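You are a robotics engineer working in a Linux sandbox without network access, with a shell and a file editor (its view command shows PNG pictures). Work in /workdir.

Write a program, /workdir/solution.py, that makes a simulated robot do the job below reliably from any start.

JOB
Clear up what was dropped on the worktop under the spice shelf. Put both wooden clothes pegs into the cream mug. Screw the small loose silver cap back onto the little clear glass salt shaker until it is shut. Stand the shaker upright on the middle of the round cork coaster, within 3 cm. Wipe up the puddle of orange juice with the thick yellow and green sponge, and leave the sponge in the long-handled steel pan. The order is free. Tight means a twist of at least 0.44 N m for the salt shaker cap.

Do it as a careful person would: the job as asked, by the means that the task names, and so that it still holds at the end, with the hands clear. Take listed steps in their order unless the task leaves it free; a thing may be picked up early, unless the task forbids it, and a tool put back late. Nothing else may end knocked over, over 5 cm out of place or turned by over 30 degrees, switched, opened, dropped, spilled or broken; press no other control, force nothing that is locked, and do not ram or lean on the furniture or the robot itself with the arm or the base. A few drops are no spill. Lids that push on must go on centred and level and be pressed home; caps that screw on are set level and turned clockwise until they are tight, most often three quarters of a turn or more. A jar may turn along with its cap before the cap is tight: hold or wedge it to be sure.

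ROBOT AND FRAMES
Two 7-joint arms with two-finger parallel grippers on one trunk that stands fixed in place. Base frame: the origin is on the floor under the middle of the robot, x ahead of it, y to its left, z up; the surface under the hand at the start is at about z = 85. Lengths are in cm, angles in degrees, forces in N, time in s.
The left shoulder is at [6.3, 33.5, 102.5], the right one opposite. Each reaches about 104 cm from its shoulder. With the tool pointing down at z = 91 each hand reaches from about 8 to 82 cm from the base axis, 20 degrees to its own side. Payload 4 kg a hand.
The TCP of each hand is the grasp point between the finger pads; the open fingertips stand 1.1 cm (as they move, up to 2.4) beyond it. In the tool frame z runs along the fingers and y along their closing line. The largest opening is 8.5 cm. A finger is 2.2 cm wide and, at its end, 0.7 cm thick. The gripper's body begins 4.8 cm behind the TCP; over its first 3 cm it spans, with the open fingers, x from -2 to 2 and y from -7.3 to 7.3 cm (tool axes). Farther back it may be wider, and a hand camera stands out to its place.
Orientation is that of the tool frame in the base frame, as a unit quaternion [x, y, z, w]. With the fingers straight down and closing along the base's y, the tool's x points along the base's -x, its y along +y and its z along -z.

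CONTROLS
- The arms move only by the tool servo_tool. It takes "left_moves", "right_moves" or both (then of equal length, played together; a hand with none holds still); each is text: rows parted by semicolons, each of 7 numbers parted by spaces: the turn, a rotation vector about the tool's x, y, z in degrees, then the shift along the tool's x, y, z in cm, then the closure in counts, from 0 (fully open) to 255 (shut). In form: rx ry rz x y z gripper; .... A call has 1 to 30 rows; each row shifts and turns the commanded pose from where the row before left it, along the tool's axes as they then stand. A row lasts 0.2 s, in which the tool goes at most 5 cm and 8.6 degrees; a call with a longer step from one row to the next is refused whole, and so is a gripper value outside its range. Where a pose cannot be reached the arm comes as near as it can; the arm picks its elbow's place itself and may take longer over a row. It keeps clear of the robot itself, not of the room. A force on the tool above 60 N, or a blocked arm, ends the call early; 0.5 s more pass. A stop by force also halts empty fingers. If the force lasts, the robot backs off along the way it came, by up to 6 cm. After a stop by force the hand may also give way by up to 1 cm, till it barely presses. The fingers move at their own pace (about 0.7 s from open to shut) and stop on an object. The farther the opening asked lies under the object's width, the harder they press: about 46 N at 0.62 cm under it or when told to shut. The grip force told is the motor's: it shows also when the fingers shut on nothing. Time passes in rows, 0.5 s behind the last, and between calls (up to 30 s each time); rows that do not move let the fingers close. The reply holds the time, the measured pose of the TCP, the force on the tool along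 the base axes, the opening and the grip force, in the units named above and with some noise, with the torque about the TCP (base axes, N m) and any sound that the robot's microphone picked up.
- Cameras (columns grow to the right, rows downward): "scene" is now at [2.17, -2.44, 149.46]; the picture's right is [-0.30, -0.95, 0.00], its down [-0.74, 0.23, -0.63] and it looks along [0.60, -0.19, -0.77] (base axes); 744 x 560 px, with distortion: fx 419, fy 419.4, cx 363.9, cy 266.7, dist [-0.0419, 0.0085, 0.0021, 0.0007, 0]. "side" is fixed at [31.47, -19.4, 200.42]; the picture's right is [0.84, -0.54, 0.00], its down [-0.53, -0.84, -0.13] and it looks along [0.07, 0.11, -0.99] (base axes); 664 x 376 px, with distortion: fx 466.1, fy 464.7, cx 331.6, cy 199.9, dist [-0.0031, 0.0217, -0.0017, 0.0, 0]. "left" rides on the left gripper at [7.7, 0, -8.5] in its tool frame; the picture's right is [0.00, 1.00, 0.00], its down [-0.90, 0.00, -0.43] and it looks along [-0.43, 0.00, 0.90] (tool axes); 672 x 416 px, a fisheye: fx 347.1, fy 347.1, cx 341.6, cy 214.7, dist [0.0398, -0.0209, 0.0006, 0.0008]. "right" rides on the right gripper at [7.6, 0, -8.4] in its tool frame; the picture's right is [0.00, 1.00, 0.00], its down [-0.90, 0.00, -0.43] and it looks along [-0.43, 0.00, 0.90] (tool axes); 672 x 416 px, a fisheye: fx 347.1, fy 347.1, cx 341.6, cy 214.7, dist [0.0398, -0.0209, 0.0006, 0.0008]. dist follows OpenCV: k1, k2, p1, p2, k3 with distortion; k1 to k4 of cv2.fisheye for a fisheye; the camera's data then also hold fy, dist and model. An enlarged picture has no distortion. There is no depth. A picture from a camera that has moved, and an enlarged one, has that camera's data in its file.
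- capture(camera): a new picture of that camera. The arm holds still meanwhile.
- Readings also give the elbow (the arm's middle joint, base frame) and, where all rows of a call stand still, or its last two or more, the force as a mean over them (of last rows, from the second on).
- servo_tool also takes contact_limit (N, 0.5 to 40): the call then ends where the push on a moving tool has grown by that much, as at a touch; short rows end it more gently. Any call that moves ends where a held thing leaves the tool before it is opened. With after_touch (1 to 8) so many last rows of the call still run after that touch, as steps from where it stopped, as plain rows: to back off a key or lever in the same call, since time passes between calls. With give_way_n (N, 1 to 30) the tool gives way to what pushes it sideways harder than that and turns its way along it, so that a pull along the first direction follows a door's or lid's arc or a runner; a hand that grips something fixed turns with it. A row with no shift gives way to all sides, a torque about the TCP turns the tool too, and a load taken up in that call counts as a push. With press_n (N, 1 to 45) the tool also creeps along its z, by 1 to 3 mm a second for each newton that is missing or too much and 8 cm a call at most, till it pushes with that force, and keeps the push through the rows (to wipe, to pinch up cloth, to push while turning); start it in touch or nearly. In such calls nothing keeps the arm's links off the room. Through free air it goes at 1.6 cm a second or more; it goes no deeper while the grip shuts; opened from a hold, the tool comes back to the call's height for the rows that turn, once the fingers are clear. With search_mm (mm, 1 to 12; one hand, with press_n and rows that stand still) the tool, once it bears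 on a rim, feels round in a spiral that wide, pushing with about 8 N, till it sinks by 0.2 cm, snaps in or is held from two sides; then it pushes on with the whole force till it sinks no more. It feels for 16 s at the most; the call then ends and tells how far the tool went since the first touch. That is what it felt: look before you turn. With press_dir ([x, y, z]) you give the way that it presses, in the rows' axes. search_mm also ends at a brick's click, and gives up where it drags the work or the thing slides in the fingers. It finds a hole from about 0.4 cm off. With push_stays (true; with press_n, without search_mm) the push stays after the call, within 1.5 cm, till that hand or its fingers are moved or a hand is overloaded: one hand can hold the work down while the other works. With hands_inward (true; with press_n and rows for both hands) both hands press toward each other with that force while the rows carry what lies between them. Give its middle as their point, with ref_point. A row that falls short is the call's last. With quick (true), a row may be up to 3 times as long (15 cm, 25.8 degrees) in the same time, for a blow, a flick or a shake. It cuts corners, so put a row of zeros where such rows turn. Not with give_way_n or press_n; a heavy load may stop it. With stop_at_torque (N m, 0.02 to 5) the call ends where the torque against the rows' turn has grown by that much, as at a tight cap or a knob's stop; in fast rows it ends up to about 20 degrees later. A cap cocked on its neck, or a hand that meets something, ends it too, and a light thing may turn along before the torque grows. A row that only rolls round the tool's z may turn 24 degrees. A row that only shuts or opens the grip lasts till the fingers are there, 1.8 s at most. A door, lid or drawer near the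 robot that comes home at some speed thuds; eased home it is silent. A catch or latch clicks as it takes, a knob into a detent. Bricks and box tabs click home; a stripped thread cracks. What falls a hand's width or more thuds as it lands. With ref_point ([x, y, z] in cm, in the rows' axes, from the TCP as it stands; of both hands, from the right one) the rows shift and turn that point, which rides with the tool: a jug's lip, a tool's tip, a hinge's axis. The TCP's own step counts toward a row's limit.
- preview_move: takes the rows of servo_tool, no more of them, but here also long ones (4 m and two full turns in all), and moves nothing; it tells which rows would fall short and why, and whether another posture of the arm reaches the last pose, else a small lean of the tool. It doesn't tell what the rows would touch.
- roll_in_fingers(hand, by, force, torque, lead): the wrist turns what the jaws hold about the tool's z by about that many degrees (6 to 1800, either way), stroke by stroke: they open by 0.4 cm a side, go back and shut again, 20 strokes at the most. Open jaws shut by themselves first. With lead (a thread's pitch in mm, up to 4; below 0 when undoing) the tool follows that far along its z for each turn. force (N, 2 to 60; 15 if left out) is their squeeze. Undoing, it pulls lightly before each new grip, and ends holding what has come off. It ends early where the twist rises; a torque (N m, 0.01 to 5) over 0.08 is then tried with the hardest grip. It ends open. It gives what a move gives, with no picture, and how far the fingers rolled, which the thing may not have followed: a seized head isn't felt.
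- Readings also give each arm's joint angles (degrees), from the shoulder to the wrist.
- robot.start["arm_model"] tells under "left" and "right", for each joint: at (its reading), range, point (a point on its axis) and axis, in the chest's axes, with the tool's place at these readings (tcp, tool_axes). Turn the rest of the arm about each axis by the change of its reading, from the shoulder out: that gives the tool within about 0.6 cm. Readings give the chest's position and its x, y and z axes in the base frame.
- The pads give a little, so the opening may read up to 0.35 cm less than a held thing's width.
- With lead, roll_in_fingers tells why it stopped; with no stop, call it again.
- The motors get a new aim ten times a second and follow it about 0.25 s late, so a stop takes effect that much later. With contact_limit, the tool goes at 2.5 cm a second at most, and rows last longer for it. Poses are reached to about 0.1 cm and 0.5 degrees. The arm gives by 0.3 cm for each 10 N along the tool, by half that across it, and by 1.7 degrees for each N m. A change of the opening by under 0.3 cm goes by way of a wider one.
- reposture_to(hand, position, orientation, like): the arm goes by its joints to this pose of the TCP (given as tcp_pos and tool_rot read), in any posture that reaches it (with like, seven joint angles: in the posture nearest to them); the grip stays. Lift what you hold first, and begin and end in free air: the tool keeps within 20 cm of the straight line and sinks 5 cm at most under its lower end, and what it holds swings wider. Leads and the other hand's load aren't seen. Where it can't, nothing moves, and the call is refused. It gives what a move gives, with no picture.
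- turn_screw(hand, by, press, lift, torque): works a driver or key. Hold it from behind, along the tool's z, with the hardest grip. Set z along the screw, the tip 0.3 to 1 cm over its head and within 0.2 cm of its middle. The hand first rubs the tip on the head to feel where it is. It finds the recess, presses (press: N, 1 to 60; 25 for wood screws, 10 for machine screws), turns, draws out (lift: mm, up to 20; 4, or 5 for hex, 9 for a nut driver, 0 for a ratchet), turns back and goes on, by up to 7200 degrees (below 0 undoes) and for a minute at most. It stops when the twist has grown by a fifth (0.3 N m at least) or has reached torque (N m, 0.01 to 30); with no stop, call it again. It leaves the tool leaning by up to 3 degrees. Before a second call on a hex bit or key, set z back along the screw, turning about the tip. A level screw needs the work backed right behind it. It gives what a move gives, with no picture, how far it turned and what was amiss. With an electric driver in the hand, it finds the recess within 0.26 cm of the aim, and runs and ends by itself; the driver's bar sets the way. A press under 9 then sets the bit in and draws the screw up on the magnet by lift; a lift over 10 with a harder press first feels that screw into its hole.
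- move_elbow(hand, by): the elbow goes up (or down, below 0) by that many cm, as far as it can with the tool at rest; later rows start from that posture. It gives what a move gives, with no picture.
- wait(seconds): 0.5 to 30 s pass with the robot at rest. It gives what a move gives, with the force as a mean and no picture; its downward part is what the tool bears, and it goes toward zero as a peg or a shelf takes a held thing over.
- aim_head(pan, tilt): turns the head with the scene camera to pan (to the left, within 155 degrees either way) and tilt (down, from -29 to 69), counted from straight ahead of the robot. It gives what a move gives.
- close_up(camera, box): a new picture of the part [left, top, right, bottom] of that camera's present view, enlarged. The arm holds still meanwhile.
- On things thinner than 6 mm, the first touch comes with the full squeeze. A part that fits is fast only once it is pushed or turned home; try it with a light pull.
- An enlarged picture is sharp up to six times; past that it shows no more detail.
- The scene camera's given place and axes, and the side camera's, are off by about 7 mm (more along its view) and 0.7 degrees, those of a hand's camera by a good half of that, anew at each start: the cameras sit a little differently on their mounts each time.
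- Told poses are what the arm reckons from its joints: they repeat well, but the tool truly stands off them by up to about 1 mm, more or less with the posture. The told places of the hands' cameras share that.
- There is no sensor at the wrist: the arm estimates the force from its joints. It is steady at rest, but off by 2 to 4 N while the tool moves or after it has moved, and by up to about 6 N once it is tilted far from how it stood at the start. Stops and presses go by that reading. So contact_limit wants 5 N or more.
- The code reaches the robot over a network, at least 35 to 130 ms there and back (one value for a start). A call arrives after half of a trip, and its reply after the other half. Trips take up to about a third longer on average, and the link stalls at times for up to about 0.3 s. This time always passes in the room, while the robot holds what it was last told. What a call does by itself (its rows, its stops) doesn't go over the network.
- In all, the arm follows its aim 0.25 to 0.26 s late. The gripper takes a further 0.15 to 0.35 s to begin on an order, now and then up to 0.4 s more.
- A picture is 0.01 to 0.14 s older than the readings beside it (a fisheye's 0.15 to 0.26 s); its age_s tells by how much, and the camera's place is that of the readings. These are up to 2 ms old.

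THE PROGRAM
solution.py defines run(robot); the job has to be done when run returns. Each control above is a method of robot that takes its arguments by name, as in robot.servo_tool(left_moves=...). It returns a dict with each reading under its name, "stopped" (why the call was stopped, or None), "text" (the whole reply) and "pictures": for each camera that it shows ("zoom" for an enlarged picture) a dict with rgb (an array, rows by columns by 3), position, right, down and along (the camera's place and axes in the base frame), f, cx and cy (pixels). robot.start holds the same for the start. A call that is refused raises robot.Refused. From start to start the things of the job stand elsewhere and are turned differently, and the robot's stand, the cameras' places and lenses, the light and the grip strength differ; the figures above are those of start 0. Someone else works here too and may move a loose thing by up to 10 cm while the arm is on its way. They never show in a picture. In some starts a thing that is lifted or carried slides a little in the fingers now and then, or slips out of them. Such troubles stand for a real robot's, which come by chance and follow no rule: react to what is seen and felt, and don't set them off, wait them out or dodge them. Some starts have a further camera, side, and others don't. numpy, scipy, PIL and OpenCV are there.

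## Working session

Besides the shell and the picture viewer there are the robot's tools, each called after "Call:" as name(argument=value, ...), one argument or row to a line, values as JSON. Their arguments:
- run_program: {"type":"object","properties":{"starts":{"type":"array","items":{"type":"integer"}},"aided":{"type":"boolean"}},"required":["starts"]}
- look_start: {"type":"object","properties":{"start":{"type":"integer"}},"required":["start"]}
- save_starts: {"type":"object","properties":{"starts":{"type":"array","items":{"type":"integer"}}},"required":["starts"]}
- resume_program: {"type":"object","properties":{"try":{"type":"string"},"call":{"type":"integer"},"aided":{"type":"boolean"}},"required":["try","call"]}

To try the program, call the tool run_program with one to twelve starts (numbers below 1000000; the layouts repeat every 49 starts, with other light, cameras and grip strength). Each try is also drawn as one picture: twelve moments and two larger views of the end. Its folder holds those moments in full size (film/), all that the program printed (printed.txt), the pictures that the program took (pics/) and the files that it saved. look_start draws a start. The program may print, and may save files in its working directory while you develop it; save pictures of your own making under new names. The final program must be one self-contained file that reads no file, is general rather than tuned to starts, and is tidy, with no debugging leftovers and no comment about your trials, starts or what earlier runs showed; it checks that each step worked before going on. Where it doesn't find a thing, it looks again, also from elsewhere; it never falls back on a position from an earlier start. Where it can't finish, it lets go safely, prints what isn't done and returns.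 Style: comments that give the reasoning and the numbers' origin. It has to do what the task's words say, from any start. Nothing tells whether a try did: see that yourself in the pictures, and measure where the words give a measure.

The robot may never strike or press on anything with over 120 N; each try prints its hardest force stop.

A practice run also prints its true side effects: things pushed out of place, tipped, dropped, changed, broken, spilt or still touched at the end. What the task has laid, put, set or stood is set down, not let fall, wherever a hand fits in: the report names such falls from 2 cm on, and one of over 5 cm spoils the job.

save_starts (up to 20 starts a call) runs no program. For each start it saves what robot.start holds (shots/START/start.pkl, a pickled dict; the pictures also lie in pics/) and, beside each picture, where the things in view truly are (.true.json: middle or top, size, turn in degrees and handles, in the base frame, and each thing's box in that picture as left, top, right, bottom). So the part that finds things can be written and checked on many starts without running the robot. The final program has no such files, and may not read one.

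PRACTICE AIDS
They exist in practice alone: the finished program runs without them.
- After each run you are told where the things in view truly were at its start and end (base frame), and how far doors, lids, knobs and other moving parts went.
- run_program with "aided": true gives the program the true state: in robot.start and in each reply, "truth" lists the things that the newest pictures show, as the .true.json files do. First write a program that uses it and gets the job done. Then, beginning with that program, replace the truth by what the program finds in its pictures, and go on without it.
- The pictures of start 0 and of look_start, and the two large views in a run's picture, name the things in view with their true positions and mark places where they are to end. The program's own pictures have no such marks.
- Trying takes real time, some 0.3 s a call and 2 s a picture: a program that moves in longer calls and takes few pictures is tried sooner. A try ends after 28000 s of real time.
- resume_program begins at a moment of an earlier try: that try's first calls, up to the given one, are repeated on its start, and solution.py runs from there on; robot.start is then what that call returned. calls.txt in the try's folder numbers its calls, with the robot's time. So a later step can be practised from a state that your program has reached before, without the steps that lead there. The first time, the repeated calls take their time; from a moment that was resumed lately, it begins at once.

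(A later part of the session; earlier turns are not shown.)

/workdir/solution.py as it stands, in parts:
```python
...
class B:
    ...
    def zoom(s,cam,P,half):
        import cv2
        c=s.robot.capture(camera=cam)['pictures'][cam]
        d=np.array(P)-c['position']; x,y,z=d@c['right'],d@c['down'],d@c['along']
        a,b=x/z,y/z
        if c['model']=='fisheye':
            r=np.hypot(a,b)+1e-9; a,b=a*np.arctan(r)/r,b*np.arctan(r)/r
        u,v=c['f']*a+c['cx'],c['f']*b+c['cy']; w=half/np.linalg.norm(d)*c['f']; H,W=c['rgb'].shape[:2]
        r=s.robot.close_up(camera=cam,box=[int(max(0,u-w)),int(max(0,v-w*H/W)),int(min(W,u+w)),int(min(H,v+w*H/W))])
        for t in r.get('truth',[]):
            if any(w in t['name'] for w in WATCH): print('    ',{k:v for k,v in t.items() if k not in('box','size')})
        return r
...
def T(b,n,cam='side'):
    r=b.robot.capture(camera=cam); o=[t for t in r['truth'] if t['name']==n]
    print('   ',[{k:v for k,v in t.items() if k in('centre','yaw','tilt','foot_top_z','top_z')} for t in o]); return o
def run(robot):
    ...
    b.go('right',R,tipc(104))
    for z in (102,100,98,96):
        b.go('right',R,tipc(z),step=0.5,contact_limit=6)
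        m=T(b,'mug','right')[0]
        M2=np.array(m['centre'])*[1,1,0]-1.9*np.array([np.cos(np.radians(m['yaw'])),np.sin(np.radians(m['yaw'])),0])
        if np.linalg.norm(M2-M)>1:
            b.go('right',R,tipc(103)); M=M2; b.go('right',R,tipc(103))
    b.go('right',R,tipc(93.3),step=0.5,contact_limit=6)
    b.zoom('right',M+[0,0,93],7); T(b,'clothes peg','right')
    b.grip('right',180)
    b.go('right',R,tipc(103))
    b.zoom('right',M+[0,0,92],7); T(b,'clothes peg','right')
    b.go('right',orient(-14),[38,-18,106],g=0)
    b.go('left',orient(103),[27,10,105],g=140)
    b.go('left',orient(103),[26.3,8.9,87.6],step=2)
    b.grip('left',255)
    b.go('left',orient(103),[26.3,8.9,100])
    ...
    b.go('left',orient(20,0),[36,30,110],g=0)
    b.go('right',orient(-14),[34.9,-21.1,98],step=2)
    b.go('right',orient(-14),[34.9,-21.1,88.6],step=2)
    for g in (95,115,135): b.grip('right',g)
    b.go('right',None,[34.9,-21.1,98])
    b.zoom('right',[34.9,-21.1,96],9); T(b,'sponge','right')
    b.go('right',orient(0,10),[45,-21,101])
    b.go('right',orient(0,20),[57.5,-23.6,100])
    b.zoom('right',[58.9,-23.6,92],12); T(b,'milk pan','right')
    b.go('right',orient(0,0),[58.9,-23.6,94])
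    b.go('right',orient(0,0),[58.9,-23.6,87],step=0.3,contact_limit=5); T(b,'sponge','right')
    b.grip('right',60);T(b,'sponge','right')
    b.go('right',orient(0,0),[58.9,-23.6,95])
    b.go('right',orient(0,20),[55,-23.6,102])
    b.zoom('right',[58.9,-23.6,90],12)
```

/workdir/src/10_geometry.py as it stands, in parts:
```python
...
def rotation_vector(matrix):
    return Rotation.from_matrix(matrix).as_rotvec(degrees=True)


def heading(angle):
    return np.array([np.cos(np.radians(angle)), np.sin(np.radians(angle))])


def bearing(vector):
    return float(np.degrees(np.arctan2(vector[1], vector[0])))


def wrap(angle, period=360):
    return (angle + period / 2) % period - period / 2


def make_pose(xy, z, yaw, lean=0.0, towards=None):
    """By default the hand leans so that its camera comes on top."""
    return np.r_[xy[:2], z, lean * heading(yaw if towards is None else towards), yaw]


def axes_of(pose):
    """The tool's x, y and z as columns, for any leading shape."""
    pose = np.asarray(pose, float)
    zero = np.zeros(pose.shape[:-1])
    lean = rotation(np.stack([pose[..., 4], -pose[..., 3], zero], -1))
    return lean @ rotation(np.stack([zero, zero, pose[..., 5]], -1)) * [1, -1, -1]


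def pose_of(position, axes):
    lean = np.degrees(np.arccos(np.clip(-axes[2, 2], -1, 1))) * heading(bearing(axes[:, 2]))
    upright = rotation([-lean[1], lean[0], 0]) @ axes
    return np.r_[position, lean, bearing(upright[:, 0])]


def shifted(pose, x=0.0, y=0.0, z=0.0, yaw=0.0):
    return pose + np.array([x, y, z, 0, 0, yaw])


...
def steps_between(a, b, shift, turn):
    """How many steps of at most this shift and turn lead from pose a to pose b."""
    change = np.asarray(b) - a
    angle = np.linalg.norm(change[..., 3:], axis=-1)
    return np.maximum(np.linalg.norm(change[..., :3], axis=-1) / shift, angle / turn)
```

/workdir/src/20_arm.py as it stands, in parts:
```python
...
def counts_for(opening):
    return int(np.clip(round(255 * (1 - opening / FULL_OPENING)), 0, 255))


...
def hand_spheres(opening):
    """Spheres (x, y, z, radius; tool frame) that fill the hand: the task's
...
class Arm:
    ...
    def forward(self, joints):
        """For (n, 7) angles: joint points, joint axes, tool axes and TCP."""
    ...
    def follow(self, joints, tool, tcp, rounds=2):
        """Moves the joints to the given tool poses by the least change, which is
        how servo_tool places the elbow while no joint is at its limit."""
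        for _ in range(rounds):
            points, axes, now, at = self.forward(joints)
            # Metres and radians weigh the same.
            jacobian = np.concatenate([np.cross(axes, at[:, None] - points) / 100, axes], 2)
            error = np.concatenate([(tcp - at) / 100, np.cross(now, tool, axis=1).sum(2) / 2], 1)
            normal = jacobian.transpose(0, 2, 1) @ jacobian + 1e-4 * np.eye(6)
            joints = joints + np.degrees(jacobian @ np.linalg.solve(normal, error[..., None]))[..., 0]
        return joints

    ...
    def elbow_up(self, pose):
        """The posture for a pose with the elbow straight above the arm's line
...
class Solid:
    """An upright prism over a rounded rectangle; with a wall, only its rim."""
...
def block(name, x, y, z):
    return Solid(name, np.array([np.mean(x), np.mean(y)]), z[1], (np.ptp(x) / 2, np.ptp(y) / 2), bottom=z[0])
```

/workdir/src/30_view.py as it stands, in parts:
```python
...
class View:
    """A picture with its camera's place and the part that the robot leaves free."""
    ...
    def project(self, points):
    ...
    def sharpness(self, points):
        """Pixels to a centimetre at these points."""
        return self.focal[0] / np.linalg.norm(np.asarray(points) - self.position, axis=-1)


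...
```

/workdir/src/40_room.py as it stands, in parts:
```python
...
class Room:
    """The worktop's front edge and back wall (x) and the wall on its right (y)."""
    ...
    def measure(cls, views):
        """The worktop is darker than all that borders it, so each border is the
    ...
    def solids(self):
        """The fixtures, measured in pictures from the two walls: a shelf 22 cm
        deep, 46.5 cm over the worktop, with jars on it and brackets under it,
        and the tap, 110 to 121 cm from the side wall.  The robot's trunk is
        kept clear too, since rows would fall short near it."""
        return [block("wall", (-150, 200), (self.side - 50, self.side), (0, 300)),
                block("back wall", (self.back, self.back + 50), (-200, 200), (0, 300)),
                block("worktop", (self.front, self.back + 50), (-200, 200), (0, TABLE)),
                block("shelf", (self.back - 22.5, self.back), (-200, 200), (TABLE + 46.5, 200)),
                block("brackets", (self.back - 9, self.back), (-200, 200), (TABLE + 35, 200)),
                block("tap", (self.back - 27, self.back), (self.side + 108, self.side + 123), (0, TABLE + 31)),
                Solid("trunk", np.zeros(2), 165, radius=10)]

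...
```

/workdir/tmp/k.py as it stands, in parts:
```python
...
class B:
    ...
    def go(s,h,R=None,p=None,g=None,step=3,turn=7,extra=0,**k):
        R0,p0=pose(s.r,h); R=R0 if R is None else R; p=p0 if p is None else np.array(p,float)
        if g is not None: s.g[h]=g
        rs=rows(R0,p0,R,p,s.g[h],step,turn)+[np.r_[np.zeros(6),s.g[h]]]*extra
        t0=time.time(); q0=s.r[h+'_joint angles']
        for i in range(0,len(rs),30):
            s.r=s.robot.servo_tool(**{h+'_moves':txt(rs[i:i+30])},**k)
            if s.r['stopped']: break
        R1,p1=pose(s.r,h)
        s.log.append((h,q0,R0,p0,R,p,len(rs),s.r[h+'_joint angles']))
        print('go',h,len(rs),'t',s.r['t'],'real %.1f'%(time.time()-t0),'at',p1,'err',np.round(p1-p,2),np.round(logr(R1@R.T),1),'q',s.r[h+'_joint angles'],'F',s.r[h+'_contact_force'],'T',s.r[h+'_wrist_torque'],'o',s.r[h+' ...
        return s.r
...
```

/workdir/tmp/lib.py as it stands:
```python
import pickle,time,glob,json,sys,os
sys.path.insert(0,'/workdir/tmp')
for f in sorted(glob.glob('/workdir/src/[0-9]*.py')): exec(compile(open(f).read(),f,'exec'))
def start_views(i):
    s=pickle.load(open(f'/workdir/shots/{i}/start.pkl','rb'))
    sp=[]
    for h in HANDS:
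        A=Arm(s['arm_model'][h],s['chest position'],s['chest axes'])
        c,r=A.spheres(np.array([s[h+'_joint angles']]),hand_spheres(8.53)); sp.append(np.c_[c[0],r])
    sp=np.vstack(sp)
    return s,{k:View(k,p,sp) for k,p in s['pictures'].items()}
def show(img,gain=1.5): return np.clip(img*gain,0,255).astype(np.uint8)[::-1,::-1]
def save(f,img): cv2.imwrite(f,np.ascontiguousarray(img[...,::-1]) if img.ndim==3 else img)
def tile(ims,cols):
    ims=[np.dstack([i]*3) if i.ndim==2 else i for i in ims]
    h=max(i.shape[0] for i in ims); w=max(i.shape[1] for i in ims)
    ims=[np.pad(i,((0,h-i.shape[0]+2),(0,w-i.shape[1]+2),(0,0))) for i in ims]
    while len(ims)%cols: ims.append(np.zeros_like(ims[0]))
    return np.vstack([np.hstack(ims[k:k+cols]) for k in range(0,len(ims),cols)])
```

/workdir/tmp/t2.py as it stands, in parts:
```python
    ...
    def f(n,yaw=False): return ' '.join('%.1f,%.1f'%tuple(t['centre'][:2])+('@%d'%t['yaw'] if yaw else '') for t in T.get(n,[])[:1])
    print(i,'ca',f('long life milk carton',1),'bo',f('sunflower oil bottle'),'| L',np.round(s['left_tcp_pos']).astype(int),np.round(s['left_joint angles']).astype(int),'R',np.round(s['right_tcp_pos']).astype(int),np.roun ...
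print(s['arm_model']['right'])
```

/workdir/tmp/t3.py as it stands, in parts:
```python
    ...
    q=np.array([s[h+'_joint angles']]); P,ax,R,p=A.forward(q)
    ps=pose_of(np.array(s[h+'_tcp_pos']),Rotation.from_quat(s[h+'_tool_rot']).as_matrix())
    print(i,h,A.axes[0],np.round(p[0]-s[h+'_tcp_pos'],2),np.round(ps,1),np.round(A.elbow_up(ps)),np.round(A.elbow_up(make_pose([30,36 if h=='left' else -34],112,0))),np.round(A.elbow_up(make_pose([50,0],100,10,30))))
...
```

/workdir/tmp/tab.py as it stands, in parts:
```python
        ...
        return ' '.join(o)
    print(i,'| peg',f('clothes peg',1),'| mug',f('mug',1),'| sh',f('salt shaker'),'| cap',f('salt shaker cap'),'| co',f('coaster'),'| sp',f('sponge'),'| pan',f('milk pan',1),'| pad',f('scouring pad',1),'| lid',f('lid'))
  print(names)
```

```bash
cd /workdir; sed -i 's/self.back - 22.5, self.back/self.back - 25, self.back/; s/a shelf 22 cm/a shelf 25 cm/' src/40_room.py; cat > src/50_motion.py <<'E'


# ---------------------------------------------------------------------------
# Planning and carrying out moves
# ---------------------------------------------------------------------------

class Trouble(Exception):
    """A step did not go as planned; the job looks again and retries it."""


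NO_LOAD = np.zeros((0, 4))
PAD_SPHERES = 16  # the first spheres of hand_spheres() are the finger pads


@dataclass
class Leg:
    """A straight move, with one end pose for each option that is weighed."""
    poses: np.ndarray
    opening: float
    load: np.ndarray = None  # spheres of what the hand holds, in the tool's frame
    touching: tuple = ()     # solids that the pads and the load may meet
    margin: float = 0.25


@dataclass
class Plan:
    hand: str
    option: int
    route: np.ndarray   # waypoints up to the first leg's end
    poses: np.ndarray   # each leg's end
    joints: np.ndarray  # the posture after the last leg
    cost: float


class Motion:
    """Plays moves through in a model of the arm before the robot makes them,
    since servo_tool does not keep the arm off the room."""

    TRAVEL_MARGIN = 1.0  # least clearance on the way; the lagging arm cuts corners
    COMFORT = 2.5        # more clearance than the margin plus this is worth nothing

    def __init__(self, robot):
        self.robot = robot
        self.reading = dict(robot.start)
        self.arms = {hand: Arm(robot.start["arm_model"][hand], robot.start["chest position"],
                               robot.start["chest axes"]) for hand in HANDS}
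        self.counts = {hand: counts_for(self.opening(hand)) for hand in HANDS}
        self.load = {hand: NO_LOAD for hand in HANDS}
        self.solids = lambda: []
        self.random = np.random.default_rng(0)

    # -- readings ----------------------------------------------------------

    def call(self, control, **arguments):
        try:
            reply = getattr(self.robot, control)(**arguments)
        except self.robot.Refused as refusal:
            raise Trouble(f"{control} was refused: {refusal}") from None
        self.reading.update(reply)
        return reply

    def joints(self, hand):
        return np.array(self.reading[hand + "_joint angles"], float)

    def opening(self, hand):
        return self.reading[hand + "_opening"]

    def tool(self, hand):
        return (np.array(self.reading[hand + "_tcp_pos"], float),
                Rotation.from_quat(self.reading[hand + "_tool_rot"]).as_matrix())

    def pose(self, hand):
        return self.unwound(hand, pose_of(*self.tool(hand)), self.joints(hand)[6])

    def unwound(self, hand, poses, last_joint=0.0):
        """The last joint reads about the yaw less the arm's own heading, which
        tells how many whole turns belong in the yaw."""
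        arm, poses = self.arms[hand], np.array(poses, float)
        wrist = poses[..., :3] - 31 * axes_of(poses)[..., 2] - arm.shoulder
        expected = np.degrees(np.arctan2(wrist[..., 1], wrist[..., 0])) + arm.axes[0, 2] * last_joint
        poses[..., 5] = expected + wrap(poses[..., 5] - expected)
        return poses

    def body(self, hand):
        """The spheres (x, y, z, radius) of an arm as it stands."""
        centres, radii = self.arms[hand].spheres(self.joints(hand)[None], hand_spheres(self.opening(hand)))
        return np.c_[centres[0], radii]

    # -- planning ----------------------------------------------------------

    def clearance(self, hand, centres, radii, leg, apart=True):
        """Least gap for each set of spheres: pads, rest of the hand, load, links."""
        centres, radii = centres.astype(np.float32), radii.astype(np.float32)
        first_load = len(hand_spheres(0))
        meant_to_touch = np.zeros(len(radii), bool)
        meant_to_touch[:PAD_SPHERES] = True
        meant_to_touch[first_load:first_load + len(self.shape(leg)) - first_load] = True
        gap = np.full(len(centres), 9.0, np.float32)
        lowest = (centres[..., 2] - radii).min(0)
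        for solid in self.solids():
            near = lowest < solid.top + 4
            if solid.name in leg.touching:
                near &= ~meant_to_touch
            if near.any():
                distance = (solid.distance(centres[:, near]) - radii[near]).min(1)
                # The worktop's height is known far better than any other face.
                gap = np.minimum(gap, distance * 3 if solid.name == "worktop" else distance)
        if apart:
            other = self.body(other_hand(hand)).astype(np.float32)
            other = other[other[:, 3] > 0.8]
            big = radii > 0.8
            squares = ((centres[:, big] ** 2).sum(-1)[..., None] + (other[:, :3] ** 2).sum(1)
                       - 2 * centres[:, big] @ other[:, :3].T)
            distance = (np.sqrt(np.maximum(squares, 0)) - other[:, 3]).min(2) - radii[big]
            gap = np.minimum(gap, distance.min(1) - 1.0)
        return gap

    @staticmethod
    def shape(leg):
        return np.vstack([hand_spheres(leg.opening), NO_LOAD if leg.load is None else leg.load])

    def crowding(self, spare):
        """The cost of a clearance beyond the margin; none at all rules a move out."""
        return np.where(spare < 0, np.inf, 4 * np.maximum(0, 1 - spare / self.COMFORT) ** 2)

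    def hand_costs(self, hand, legs):
        """A quick first weighing of the options, by the hand alone and its reach."""
        cost = 0
        for leg in legs:
            spheres, axes = self.shape(leg), axes_of(leg.poses)
            centres = leg.poses[:, None, :3] + spheres[:, :3] @ axes.transpose(0, 2, 1)
            spare = self.clearance(hand, centres, spheres[:, 3], leg, "arm" not in leg.touching) - leg.margin
            # Upper arm and forearm together span 73.5 cm, folded up 24.
            span = np.linalg.norm(leg.poses[:, :3] - 31 * axes[..., 2] - self.arms[hand].shoulder, axis=1)
            cost = np.maximum(cost, self.crowding(spare) + np.where((span > 72.5) | (span < 26), np.inf, 0))
        return cost

    def play(self, hand, joints, start, leg, fine):
        """Follows a leg from the start poses: the postures at its end, the least
        clearance, and the least room that the joints had."""
        arm, spheres = self.arms[hand], self.shape(leg)
        count = int(np.ceil(steps_between(start, leg.poses, 1.0 if fine else 3.0, 7.0).max()))
        poses = start + np.linspace(0, 1, max(count, 1) + 1)[1:, None, None] * (leg.poses - start)
        trail = [joints]
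        for pose, tool in zip(poses, axes_of(poses)):
            trail.append(arm.follow(trail[-1], tool, pose[:, :3]))
        trail = np.array(trail)
        visited = trail[1:].reshape(-1, 7)
        gap = self.clearance(hand, *arm.spheres(visited, spheres), leg, "arm" not in leg.touching)
        # A start close to a limit is no fault as long as the move leads away from it.
        slack = arm.slack(trail[1:]) + np.maximum(0, 6 - arm.slack(joints))
        # Near a singular posture the joints whirl, and the model no longer holds.
        whirl = np.abs(np.diff(trail, axis=0)).max(2) > 25
        lost = np.linalg.norm(arm.forward(trail[-1])[3] - leg.poses[:, :3], axis=1) > 0.3
        return trail[-1], gap.reshape(len(poses), -1).min(0), np.where(whirl | lost, -1, slack).min(0)

    def routes(self, hand, start, goal, scatter):
        """Pairs of waypoints between two poses: up, across and down at several
        heights, with and without drawing back from under the shelf; or random."""
        def lifted(pose, height, back):
            inward = self.arms[hand].shoulder[:2] - pose[:2]
            inward *= back * np.clip(np.linalg.norm(inward) - 35, 0, 16) / np.linalg.norm(inward)
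            return shifted(pose, *inward, max(0, height - pose[2]))

        if not scatter:
            return [(lifted(start, height, first), lifted(goal, height, second))
                    for height in (0, 100, 108) for first in (0, 1) for second in (0, 1)]
        pairs = []
        for _ in range(24):
            ends = [lifted(pose, self.random.uniform(92, 114), self.random.uniform(0, 1)) for pose in (start, goal)]
            for end in ends:
                end += self.random.normal(0, 1, 6) * [4, 6, 1, 15, 15, 20] * self.random.integers(2)
            pairs.append(tuple(ends))
        return pairs

    def plan(self, hand, legs, costs=0.0, after=None):
        """The best of the options, or None.  The first leg is reached by a route
        from where the arm stands, or from the end of an earlier plan."""
        start, joints = (self.pose(hand), self.joints(hand)) if after is None else (after.poses[-1], after.joints)
        turns = self.unwound(hand, legs[0].poses) - legs[0].poses
        legs = [replace(leg, poses=leg.poses + turns) for leg in legs]
        legs[0] = replace(legs[0], margin=max(legs[0].margin, self.TRAVEL_MARGIN))
        costs = costs + np.zeros(len(turns))
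        first_guess = costs + self.hand_costs(hand, legs) + steps_between(start, legs[0].poses, 60, 150)
        order = [i for i in np.argsort(first_guess) if np.isfinite(first_guess[i])]
        batches = [(order[i:i + 10], False) for i in range(0, min(len(order), 40), 10)]
        batches += [(order[i:20:4], True) for i in range(min(len(order), 4))]
        for options, scatter in batches:
            tries = [(i, pair) for i in options for pair in self.routes(hand, start, legs[0].poses[i], scatter)]
            plan = self.best_of(hand, start, joints, legs, costs, tries)
            if plan:
                return plan
        return None

    def best_of(self, hand, start, joints, legs, costs, tries):
        options, vias = np.array([i for i, _ in tries]), np.array([pair for _, pair in tries])
        stages = [replace(legs[0], poses=vias[:, 0]), replace(legs[0], poses=vias[:, 1])]
        stages += [replace(leg, poses=leg.poses[options]) for leg in legs]
        # The arm may begin closer to something than the margin; it must then not come closer still.
        at_start = self.clearance(hand, *self.arms[hand].spheres(joints[None], self.shape(legs[0])), legs[0],
                                  "arm" not in legs[0].touching)[0]
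        alive, cost = np.arange(len(tries)), costs[options]
        poses, joints = np.tile(start, (len(tries), 1)), np.tile(joints, (len(tries), 1))
        for k, stage in enumerate(stages):
            stage = replace(stage, poses=stage.poses[alive])
            joints, gap, slack = self.play(hand, joints, poses, stage, fine=k > 2)
            margin = min(stage.margin, at_start - 0.1) if k < 2 else stage.margin
            cost = (cost + 0.5 * self.crowding(gap - margin) + steps_between(poses, stage.poses, 60, 150)
                    + np.where(slack < 4, np.inf, np.maximum(0, 1 - slack / 25) ** 2))
            keep = np.isfinite(cost)
            if not keep.any():
                return None
            alive, cost, joints, poses = alive[keep], cost[keep], joints[keep], stage.poses[keep]
        best = np.argmin(cost)
        ends = np.array([stage.poses[alive[best]] for stage in stages])
        return Plan(hand, options[alive[best]], ends[:3], ends[2:], joints[best], cost[best])

    # -- moving ------------------------------------------------------------

    def follow(self, hand, waypoints, speed=3.5, **limits):
        """Goes straight from waypoint to waypoint, at so many cm a row, with a row
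        of rest at each.  Returns why the robot stopped early, if it did."""
        poses = [self.pose(hand)]
        for goal in np.atleast_2d(waypoints):
            start, count = poses[-1], int(np.ceil(steps_between(poses[-1], goal, speed, 7.0)))
            while count:
                line = np.linspace(start, goal, count + 1)
                axes = axes_of(line)
                if np.linalg.norm(rotation_vector(axes[:-1].transpose(0, 2, 1) @ axes[1:]), axis=1).max() < 7.5:
                    poses += list(line[1:]) + [goal]
                    break
                count += 1
        for first in range(1, len(poses), 30):
            part = np.array(poses[first:first + 30])
            position, axes = self.tool(hand)
            rows = []
            for next_position, next_axes in zip(part[:, :3], axes_of(part)):
                rows.append(np.r_[rotation_vector(axes.T @ next_axes), (next_position - position) @ axes])
                position, axes = next_position, next_axes
            stopped = self.servo(hand, rows, **limits)
            if stopped:
                return stopped
            if "press_n" not in limits and steps_between(self.pose(hand), part[-1], 0.8, 2.5) > 1:
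                return "the arm fell short"
        return None

    def servo(self, hand, rows, **limits):
        text = "; ".join(" ".join(f"{value:.4f}" for value in row) + f" {self.counts[hand]}" for row in rows)
        return self.call("servo_tool", **{hand + "_moves": text}, **limits)["stopped"]

    def go(self, hand, waypoints, speed=3.5, **limits):
        stopped = self.follow(hand, waypoints, speed, **limits)
        if stopped:
            raise Trouble(f"the {hand} hand was stopped: {stopped}")

    def set_fingers(self, hand, opening):
        self.counts[hand] = counts_for(opening)
        self.servo(hand, [np.zeros(6)])
        return self.opening(hand)

    def travel(self, hand, poses, costs=0.0):
        """Goes to the best of some poses in free air.  False if none can be reached."""
        plan = self.plan(hand, [Leg(np.atleast_2d(poses), self.opening(hand), self.load[hand])], costs)
        if plan:
            self.go(hand, plan.route)
        return plan is not None

    def raise_elbow(self, hand):
        """Rows let the upper arm twist bit by bit until the elbow hangs out
        sideways; in free air the joints can be set right again."""
        if abs(self.joints(hand)[2]) > 25:
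            position, axes = self.tool(hand)
            like = self.arms[hand].elbow_up(self.pose(hand))
            like[6] = self.joints(hand)[6] + wrap(like[6] - self.joints(hand)[6])
            if abs(like[6]) < 172:
                self.call("reposture_to", hand=hand, position=position.tolist(), like=like.tolist(),
                          orientation=Rotation.from_matrix(axes).as_quat().tolist())


def other_hand(hand):
    return HANDS[1 - HANDS.index(hand)]
E
cat > tmp/t5.py <<'E'
from lib import *
class Fake:
    Refused=KeyError
    def __init__(s,st): s.start=st
for i in (0,9,12,20,22):
    s,V=start_views(i); room=Room.measure([V[k] for k in ('scene','left','right')])
    M=Motion(Fake(s)); M.solids=lambda: room.solids()+[block('things',(room.front,room.back),(-100,40),(0,96)),block('tall',(room.back-13,room.back),(-100,40),(0,113))]
    for h in HANDS:
        for p in (make_pose([28,38 if h=='left' else -33],113,0,10),make_pose([45,0],108,0,30)):
            t=time.time(); pl=M.plan(h,[Leg(p[None],8.5)])
            print(i,h,np.round(M.pose(h)),'%.2f'%(time.time()-t),pl and (np.round(pl.route[:,:3]).tolist(),np.round(pl.joints),round(pl.cost,1)))
E
python3 tmp/t5.py
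```

```text
0 left [  36.    9.  114.    0.    0. -180.] 0.03 ([[36.0, 9.0, 114.0], [28.0, 38.0, 113.0], [28.0, 38.0, 113.0]], array([ -2., -20.,   9., 107.,   1.,  83.,  10.]), np.float64(1.2))
0 left [  36.    9.  114.    0.    0. -180.] 0.03 ([[36.0, 9.0, 114.0], [45.0, 0.0, 108.0], [45.0, 0.0, 108.0]], array([ 64.,  14.,  13.,  92.,  24.,  58., -62.]), np.float64(1.2))
0 right [ 43. -33. 114.   0.   0. 180.] 0.02 ([[41.0, -33.0, 114.0], [28.0, -33.0, 113.0], [28.0, -33.0, 113.0]], array([-144.,   22., -156.,  107.,   11.,   84.,  -13.]), np.float64(2.5))
0 right [ 43. -33. 114.   0.   0. 180.] 0.00 None
9 left [  37.    7.  116.    0.    0. -180.] 0.03 ([[37.0, 7.0, 116.0], [28.0, 38.0, 113.0], [28.0, 38.0, 113.0]], array([ -2., -20.,   9., 107.,   1.,  83.,  10.]), np.float64(1.3))
9 left [  37.    7.  116.    0.    0. -180.] 0.03 ([[37.0, 7.0, 116.0], [45.0, 0.0, 108.0], [45.0, 0.0, 108.0]], array([ 64.,  14.,  12.,  92.,  24.,  58., -62.]), np.float64(1.3))
9 right [ 39. -24. 117.  -0.   0. 180.] 0.02 ([[39.0, -24.0, 117.0], [28.0, -33.0, 113.0], [28.0, -33.0, 113.0]], array([ 42., -24.,  22., 108.,  13.,  85., -21.]), np.float64(1.4))
9 right [ 39. -24. 117.  -0.   0. 180.] 0.00 None
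12 left [ 38.  48. 114.   0.   0. 180.] 0.02 ([[38.0, 48.0, 114.0], [28.0, 38.0, 113.0], [28.0, 38.0, 113.0]], array([ 57., -31.,  34., 108.,  21.,  90., -24.]), np.float64(1.2))
12 left [ 38.  48. 114.   0.   0. 180.] 0.03 ([[38.0, 48.0, 114.0], [45.0, 0.0, 108.0], [45.0, 0.0, 108.0]], array([ 62.,  14.,  10.,  92.,  25.,  58., -63.]), np.float64(1.2))
12 right [ 37. -28. 116.   0.   0. 180.] 0.02 ([[37.0, -28.0, 116.0], [28.0, -33.0, 113.0], [28.0, -33.0, 113.0]], array([ 37., -24.,  20., 108.,  11.,  85., -18.]), np.float64(1.4))
12 right [ 37. -28. 116.   0.   0. 180.] 0.03 ([[37.0, -28.0, 116.0], [33.0, -10.0, 108.0], [45.0, 0.0, 108.0]], array([ 65.,  14.,  14.,  92.,  24.,  58., -62.]), np.float64(1.7))
20 left [  41.   20.  114.    0.   -0. -180.] 0.03 ([[41.0, 20.0, 114.0], [28.0, 38.0, 113.0], [28.0, 38.0, 113.0]], array([-43., -20., -15., 107., -10.,  84.,  29.]), np.float64(1.2))
20 left [  41.   20.  114.    0.   -0. -180.] 0.00 None
20 right [ 44. -13. 114.   0.   0. 180.] 0.03 ([[44.0, -13.0, 114.0], [28.0, -33.0, 113.0], [28.0, -33.0, 113.0]], array([-19., -21., -10., 107.,  -5.,  83.,   9.]), np.float64(1.2))
20 right [ 44. -13. 114.   0.   0. 180.] 0.03 ([[44.0, -13.0, 114.0], [45.0, 0.0, 108.0], [45.0, 0.0, 108.0]], array([ 51.,  14.,  -4.,  91.,  30.,  60., -67.]), np.float64(1.2))
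22 left [  38.   -2.  114.    0.   -0. -180.] 0.03 ([[38.0, -2.0, 114.0], [28.0, 38.0, 113.0], [28.0, 38.0, 113.0]], array([ 26., -23.,  23., 108.,  10.,  84.,  -4.]), np.float64(1.2))
22 left [  38.   -2.  114.    0.   -0. -180.] 0.03 ([[38.0, -2.0, 114.0], [45.0, 0.0, 108.0], [45.0, 0.0, 108.0]], array([ 88.,  16.,  44.,  93.,  12.,  55., -52.]), np.float64(1.3))
22 right [  33.  -43.  122.    0.    0. -180.] 0.02 ([[33.0, -43.0, 122.0], [28.0, -33.0, 113.0], [28.0, -33.0, 113.0]], array([ 21., -22.,  12., 108.,   6.,  83., -10.]), np.float64(1.8))
22 right [  33.  -43.  122.    0.    0. -180.] 0.00 None
```

```bash
cd /workdir; python3 - <<'E'
s=open('src/50_motion.py').read()
a=s.index("    def raise_elbow"); b=s.index("def other_hand")
s=s[:a]+'''    def straighten(self, hand):
        """Rows let the upper arm twist bit by bit, until the elbow hangs out
        sideways.  High in free air the joints can be set right on the spot:
        elbow up, and the wrist in the middle of its range."""
        arm, pose, joints = self.arms[hand], self.pose(hand), self.joints(hand)
        if abs(joints[2]) < 25 or pose[2] < 105 or len(self.load[hand]):
            return
        pose[5] = bearing(pose[:2] - arm.shoulder[:2])
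        like, leg = arm.elbow_up(pose), Leg(pose[None], self.opening(hand))
        way = np.linspace(joints, like, 30)
        if self.clearance(hand, *arm.spheres(way, self.shape(leg)), leg).min() > self.TRAVEL_MARGIN:
            self.call("reposture_to", hand=hand, position=pose[:3].tolist(), like=like.tolist(),
                      orientation=Rotation.from_matrix(axes_of(pose)).as_quat().tolist())


'''+s[b:]
open('src/50_motion.py','w').write(s)
E
cat > tmp/collect.py <<'E'


import pickle, time
def run(robot):
    M=Motion(robot); data=[]; T={}
    def spheres():
        return np.vstack([M.body(h) for h in HANDS])
    def note(tr):
        seen={}
        for t in tr:
            if 'centre' in t: seen.setdefault(t['name'],{})[tuple(t['centre'])]=t
        for n,d in seen.items():
            if n in('clothes peg',):
                old=T.setdefault(n,[])
                for t in d.values():
                    k=[i for i,o in enumerate(old) if np.hypot(*(np.array(o['centre'])-t['centre'])[:2])<0.3]
                    if not k: old.append(t); print('t',M.reading['t'],'peg at',t['centre'])
            else:
                t=list(d.values())[0]
                if n in T and np.hypot(*(np.array(T[n][0]['centre'])-t['centre'])[:2])>0.3 and n in('mug','sponge','coaster','milk pan','salt shaker','salt shaker cap'): print('MOVED',n,T[n][0]['centre'],t['centre'],'t',M.reading['t'],M.reading['left_tcp_pos'],M.reading['right_tcp_pos'])
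                T[n]=[t]
    def keep(tag,cam,pic,tr):
        data.append(dict(tag=tag,cam=cam,pic=pic,spheres=spheres(),truth=tr,reading={k:v for k,v in M.reading.items() if k not in('pictures','truth','text','arm_model')})); note(tr)
        return View(cam,pic,spheres())
    def shot(tag,cam):
        r=robot.capture(camera=cam); return keep(tag,cam,r['pictures'][cam],r['truth'])
    def zoom(tag,v,P,half):
        u=v.project(np.array(P,float)); w=half*v.sharpness(P); H,W=v.rgb.shape[:2]; h=w*H/W
        u=np.clip(u,[w,h],[W-w,H-h])
        r=robot.close_up(camera=v.camera,box=[int(u[0]-w),int(u[1]-h),int(u[0]+w),int(u[1]+h)]); return keep(tag,v.camera,r['pictures']['zoom'],r['truth'])
    t0=time.time()
    V=[keep('start',k,robot.start['pictures'][k],robot.start['truth']) for k in('scene','left','right')]
    room=Room.measure(V); print(room)
    M.solids=lambda: room.solids()+[block('things',(room.front,room.back),(-100,40),(0,95.5)),block('tall',(room.back-13,room.back),(-100,40),(0,113))]
    park={'left':make_pose([43,43],112,10),'right':make_pose([41,max(-36,room.side+18)],113,0)}
    def rep(w,h): print(w,h,'t',M.reading['t'],'real %.0f'%(time.time()-t0),np.round(M.pose(h)),M.reading[h+'_joint angles'])
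    try:
        for h in HANDS: M.straighten(h); rep('straight',h)
        for h in HANDS: print(M.travel(h,park[h])); M.straighten(h); rep('park',h)
        sv=shot('park','scene')
        for x in (10,27,46):
            for y in (22,62): zoom('scenezoom',sv,[room.front+x,room.side+y,87],26)
        for h,ys in(('right',(20,44)),('left',(78,56))):
            for j,y in enumerate(ys):
                for x,lean in ((17,0),(23,20),(30,40))[::1 if j==0 else -1]:
                    ok=M.travel(h,np.array([make_pose([room.front+x-b,room.side+y],108+b/2,0,lean) for b in (0,3,6,9,12)]),np.arange(5)*3)
                    if ok: shot('survey',h)
                    else: print('no survey',h,x,y)
            M.travel(h,park[h]); rep('park',h); M.straighten(h)
        P=lambda n,i=0:np.array(T[n][i]['centre'])
        zoom('scene shaker',sv,P('salt shaker'),12); zoom('scene cap',sv,P('salt shaker cap'),12)
        def solids(): return room.solids()+[block('tall',(room.back-13,room.back),(-100,40),(0,113)),Solid('mug',P('mug')[:2],94.5,radius=7),Solid('pan',P('milk pan')[:2],95,(8,0),8,T['milk pan'][0]['yaw']),Solid('sh',P('salt shaker')[:2],93,radius=2.5),block('low',(0,100),(-100,100),(0,88.5))]
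        M.solids=solids
        for h,names in(('right',[('salt shaker',0,99),('salt shaker cap',0,94),('sponge',0,96),('milk pan',0,103),('coaster',0,98)]),('left',[('clothes peg',0,94),('clothes peg',1,94),('mug',0,102)])):
            for n,i,z in names:
                c=P(n,i)
                if n=='milk pan': c=c-7.5*np.r_[heading(T[n][0]['yaw']),0]
                op=[(make_pose(c,z,yaw,lean),lean/20) for yaw in range(0,360,30) for lean in (0,15,30,45)]
                if M.travel(h,np.array([o[0] for o in op]),np.array([o[1] for o in op])):
                    v=shot('hover '+n,h); rep(n,h)
                    if 'salt' in n: zoom('hoverzoom '+n,v,c,8)
                else: print('cannot hover',n,c)
            M.travel(h,park[h]); rep('park',h)
        shot('end','scene')
    except Trouble as e: print('TROUBLE',e)
    pickle.dump(data,open('data.pkl','wb'))
    print('done',M.reading['t'],time.time()-t0)
E
cat src/[0-9]*.py tmp/collect.py > solution.py
```

```text
(no output)
```

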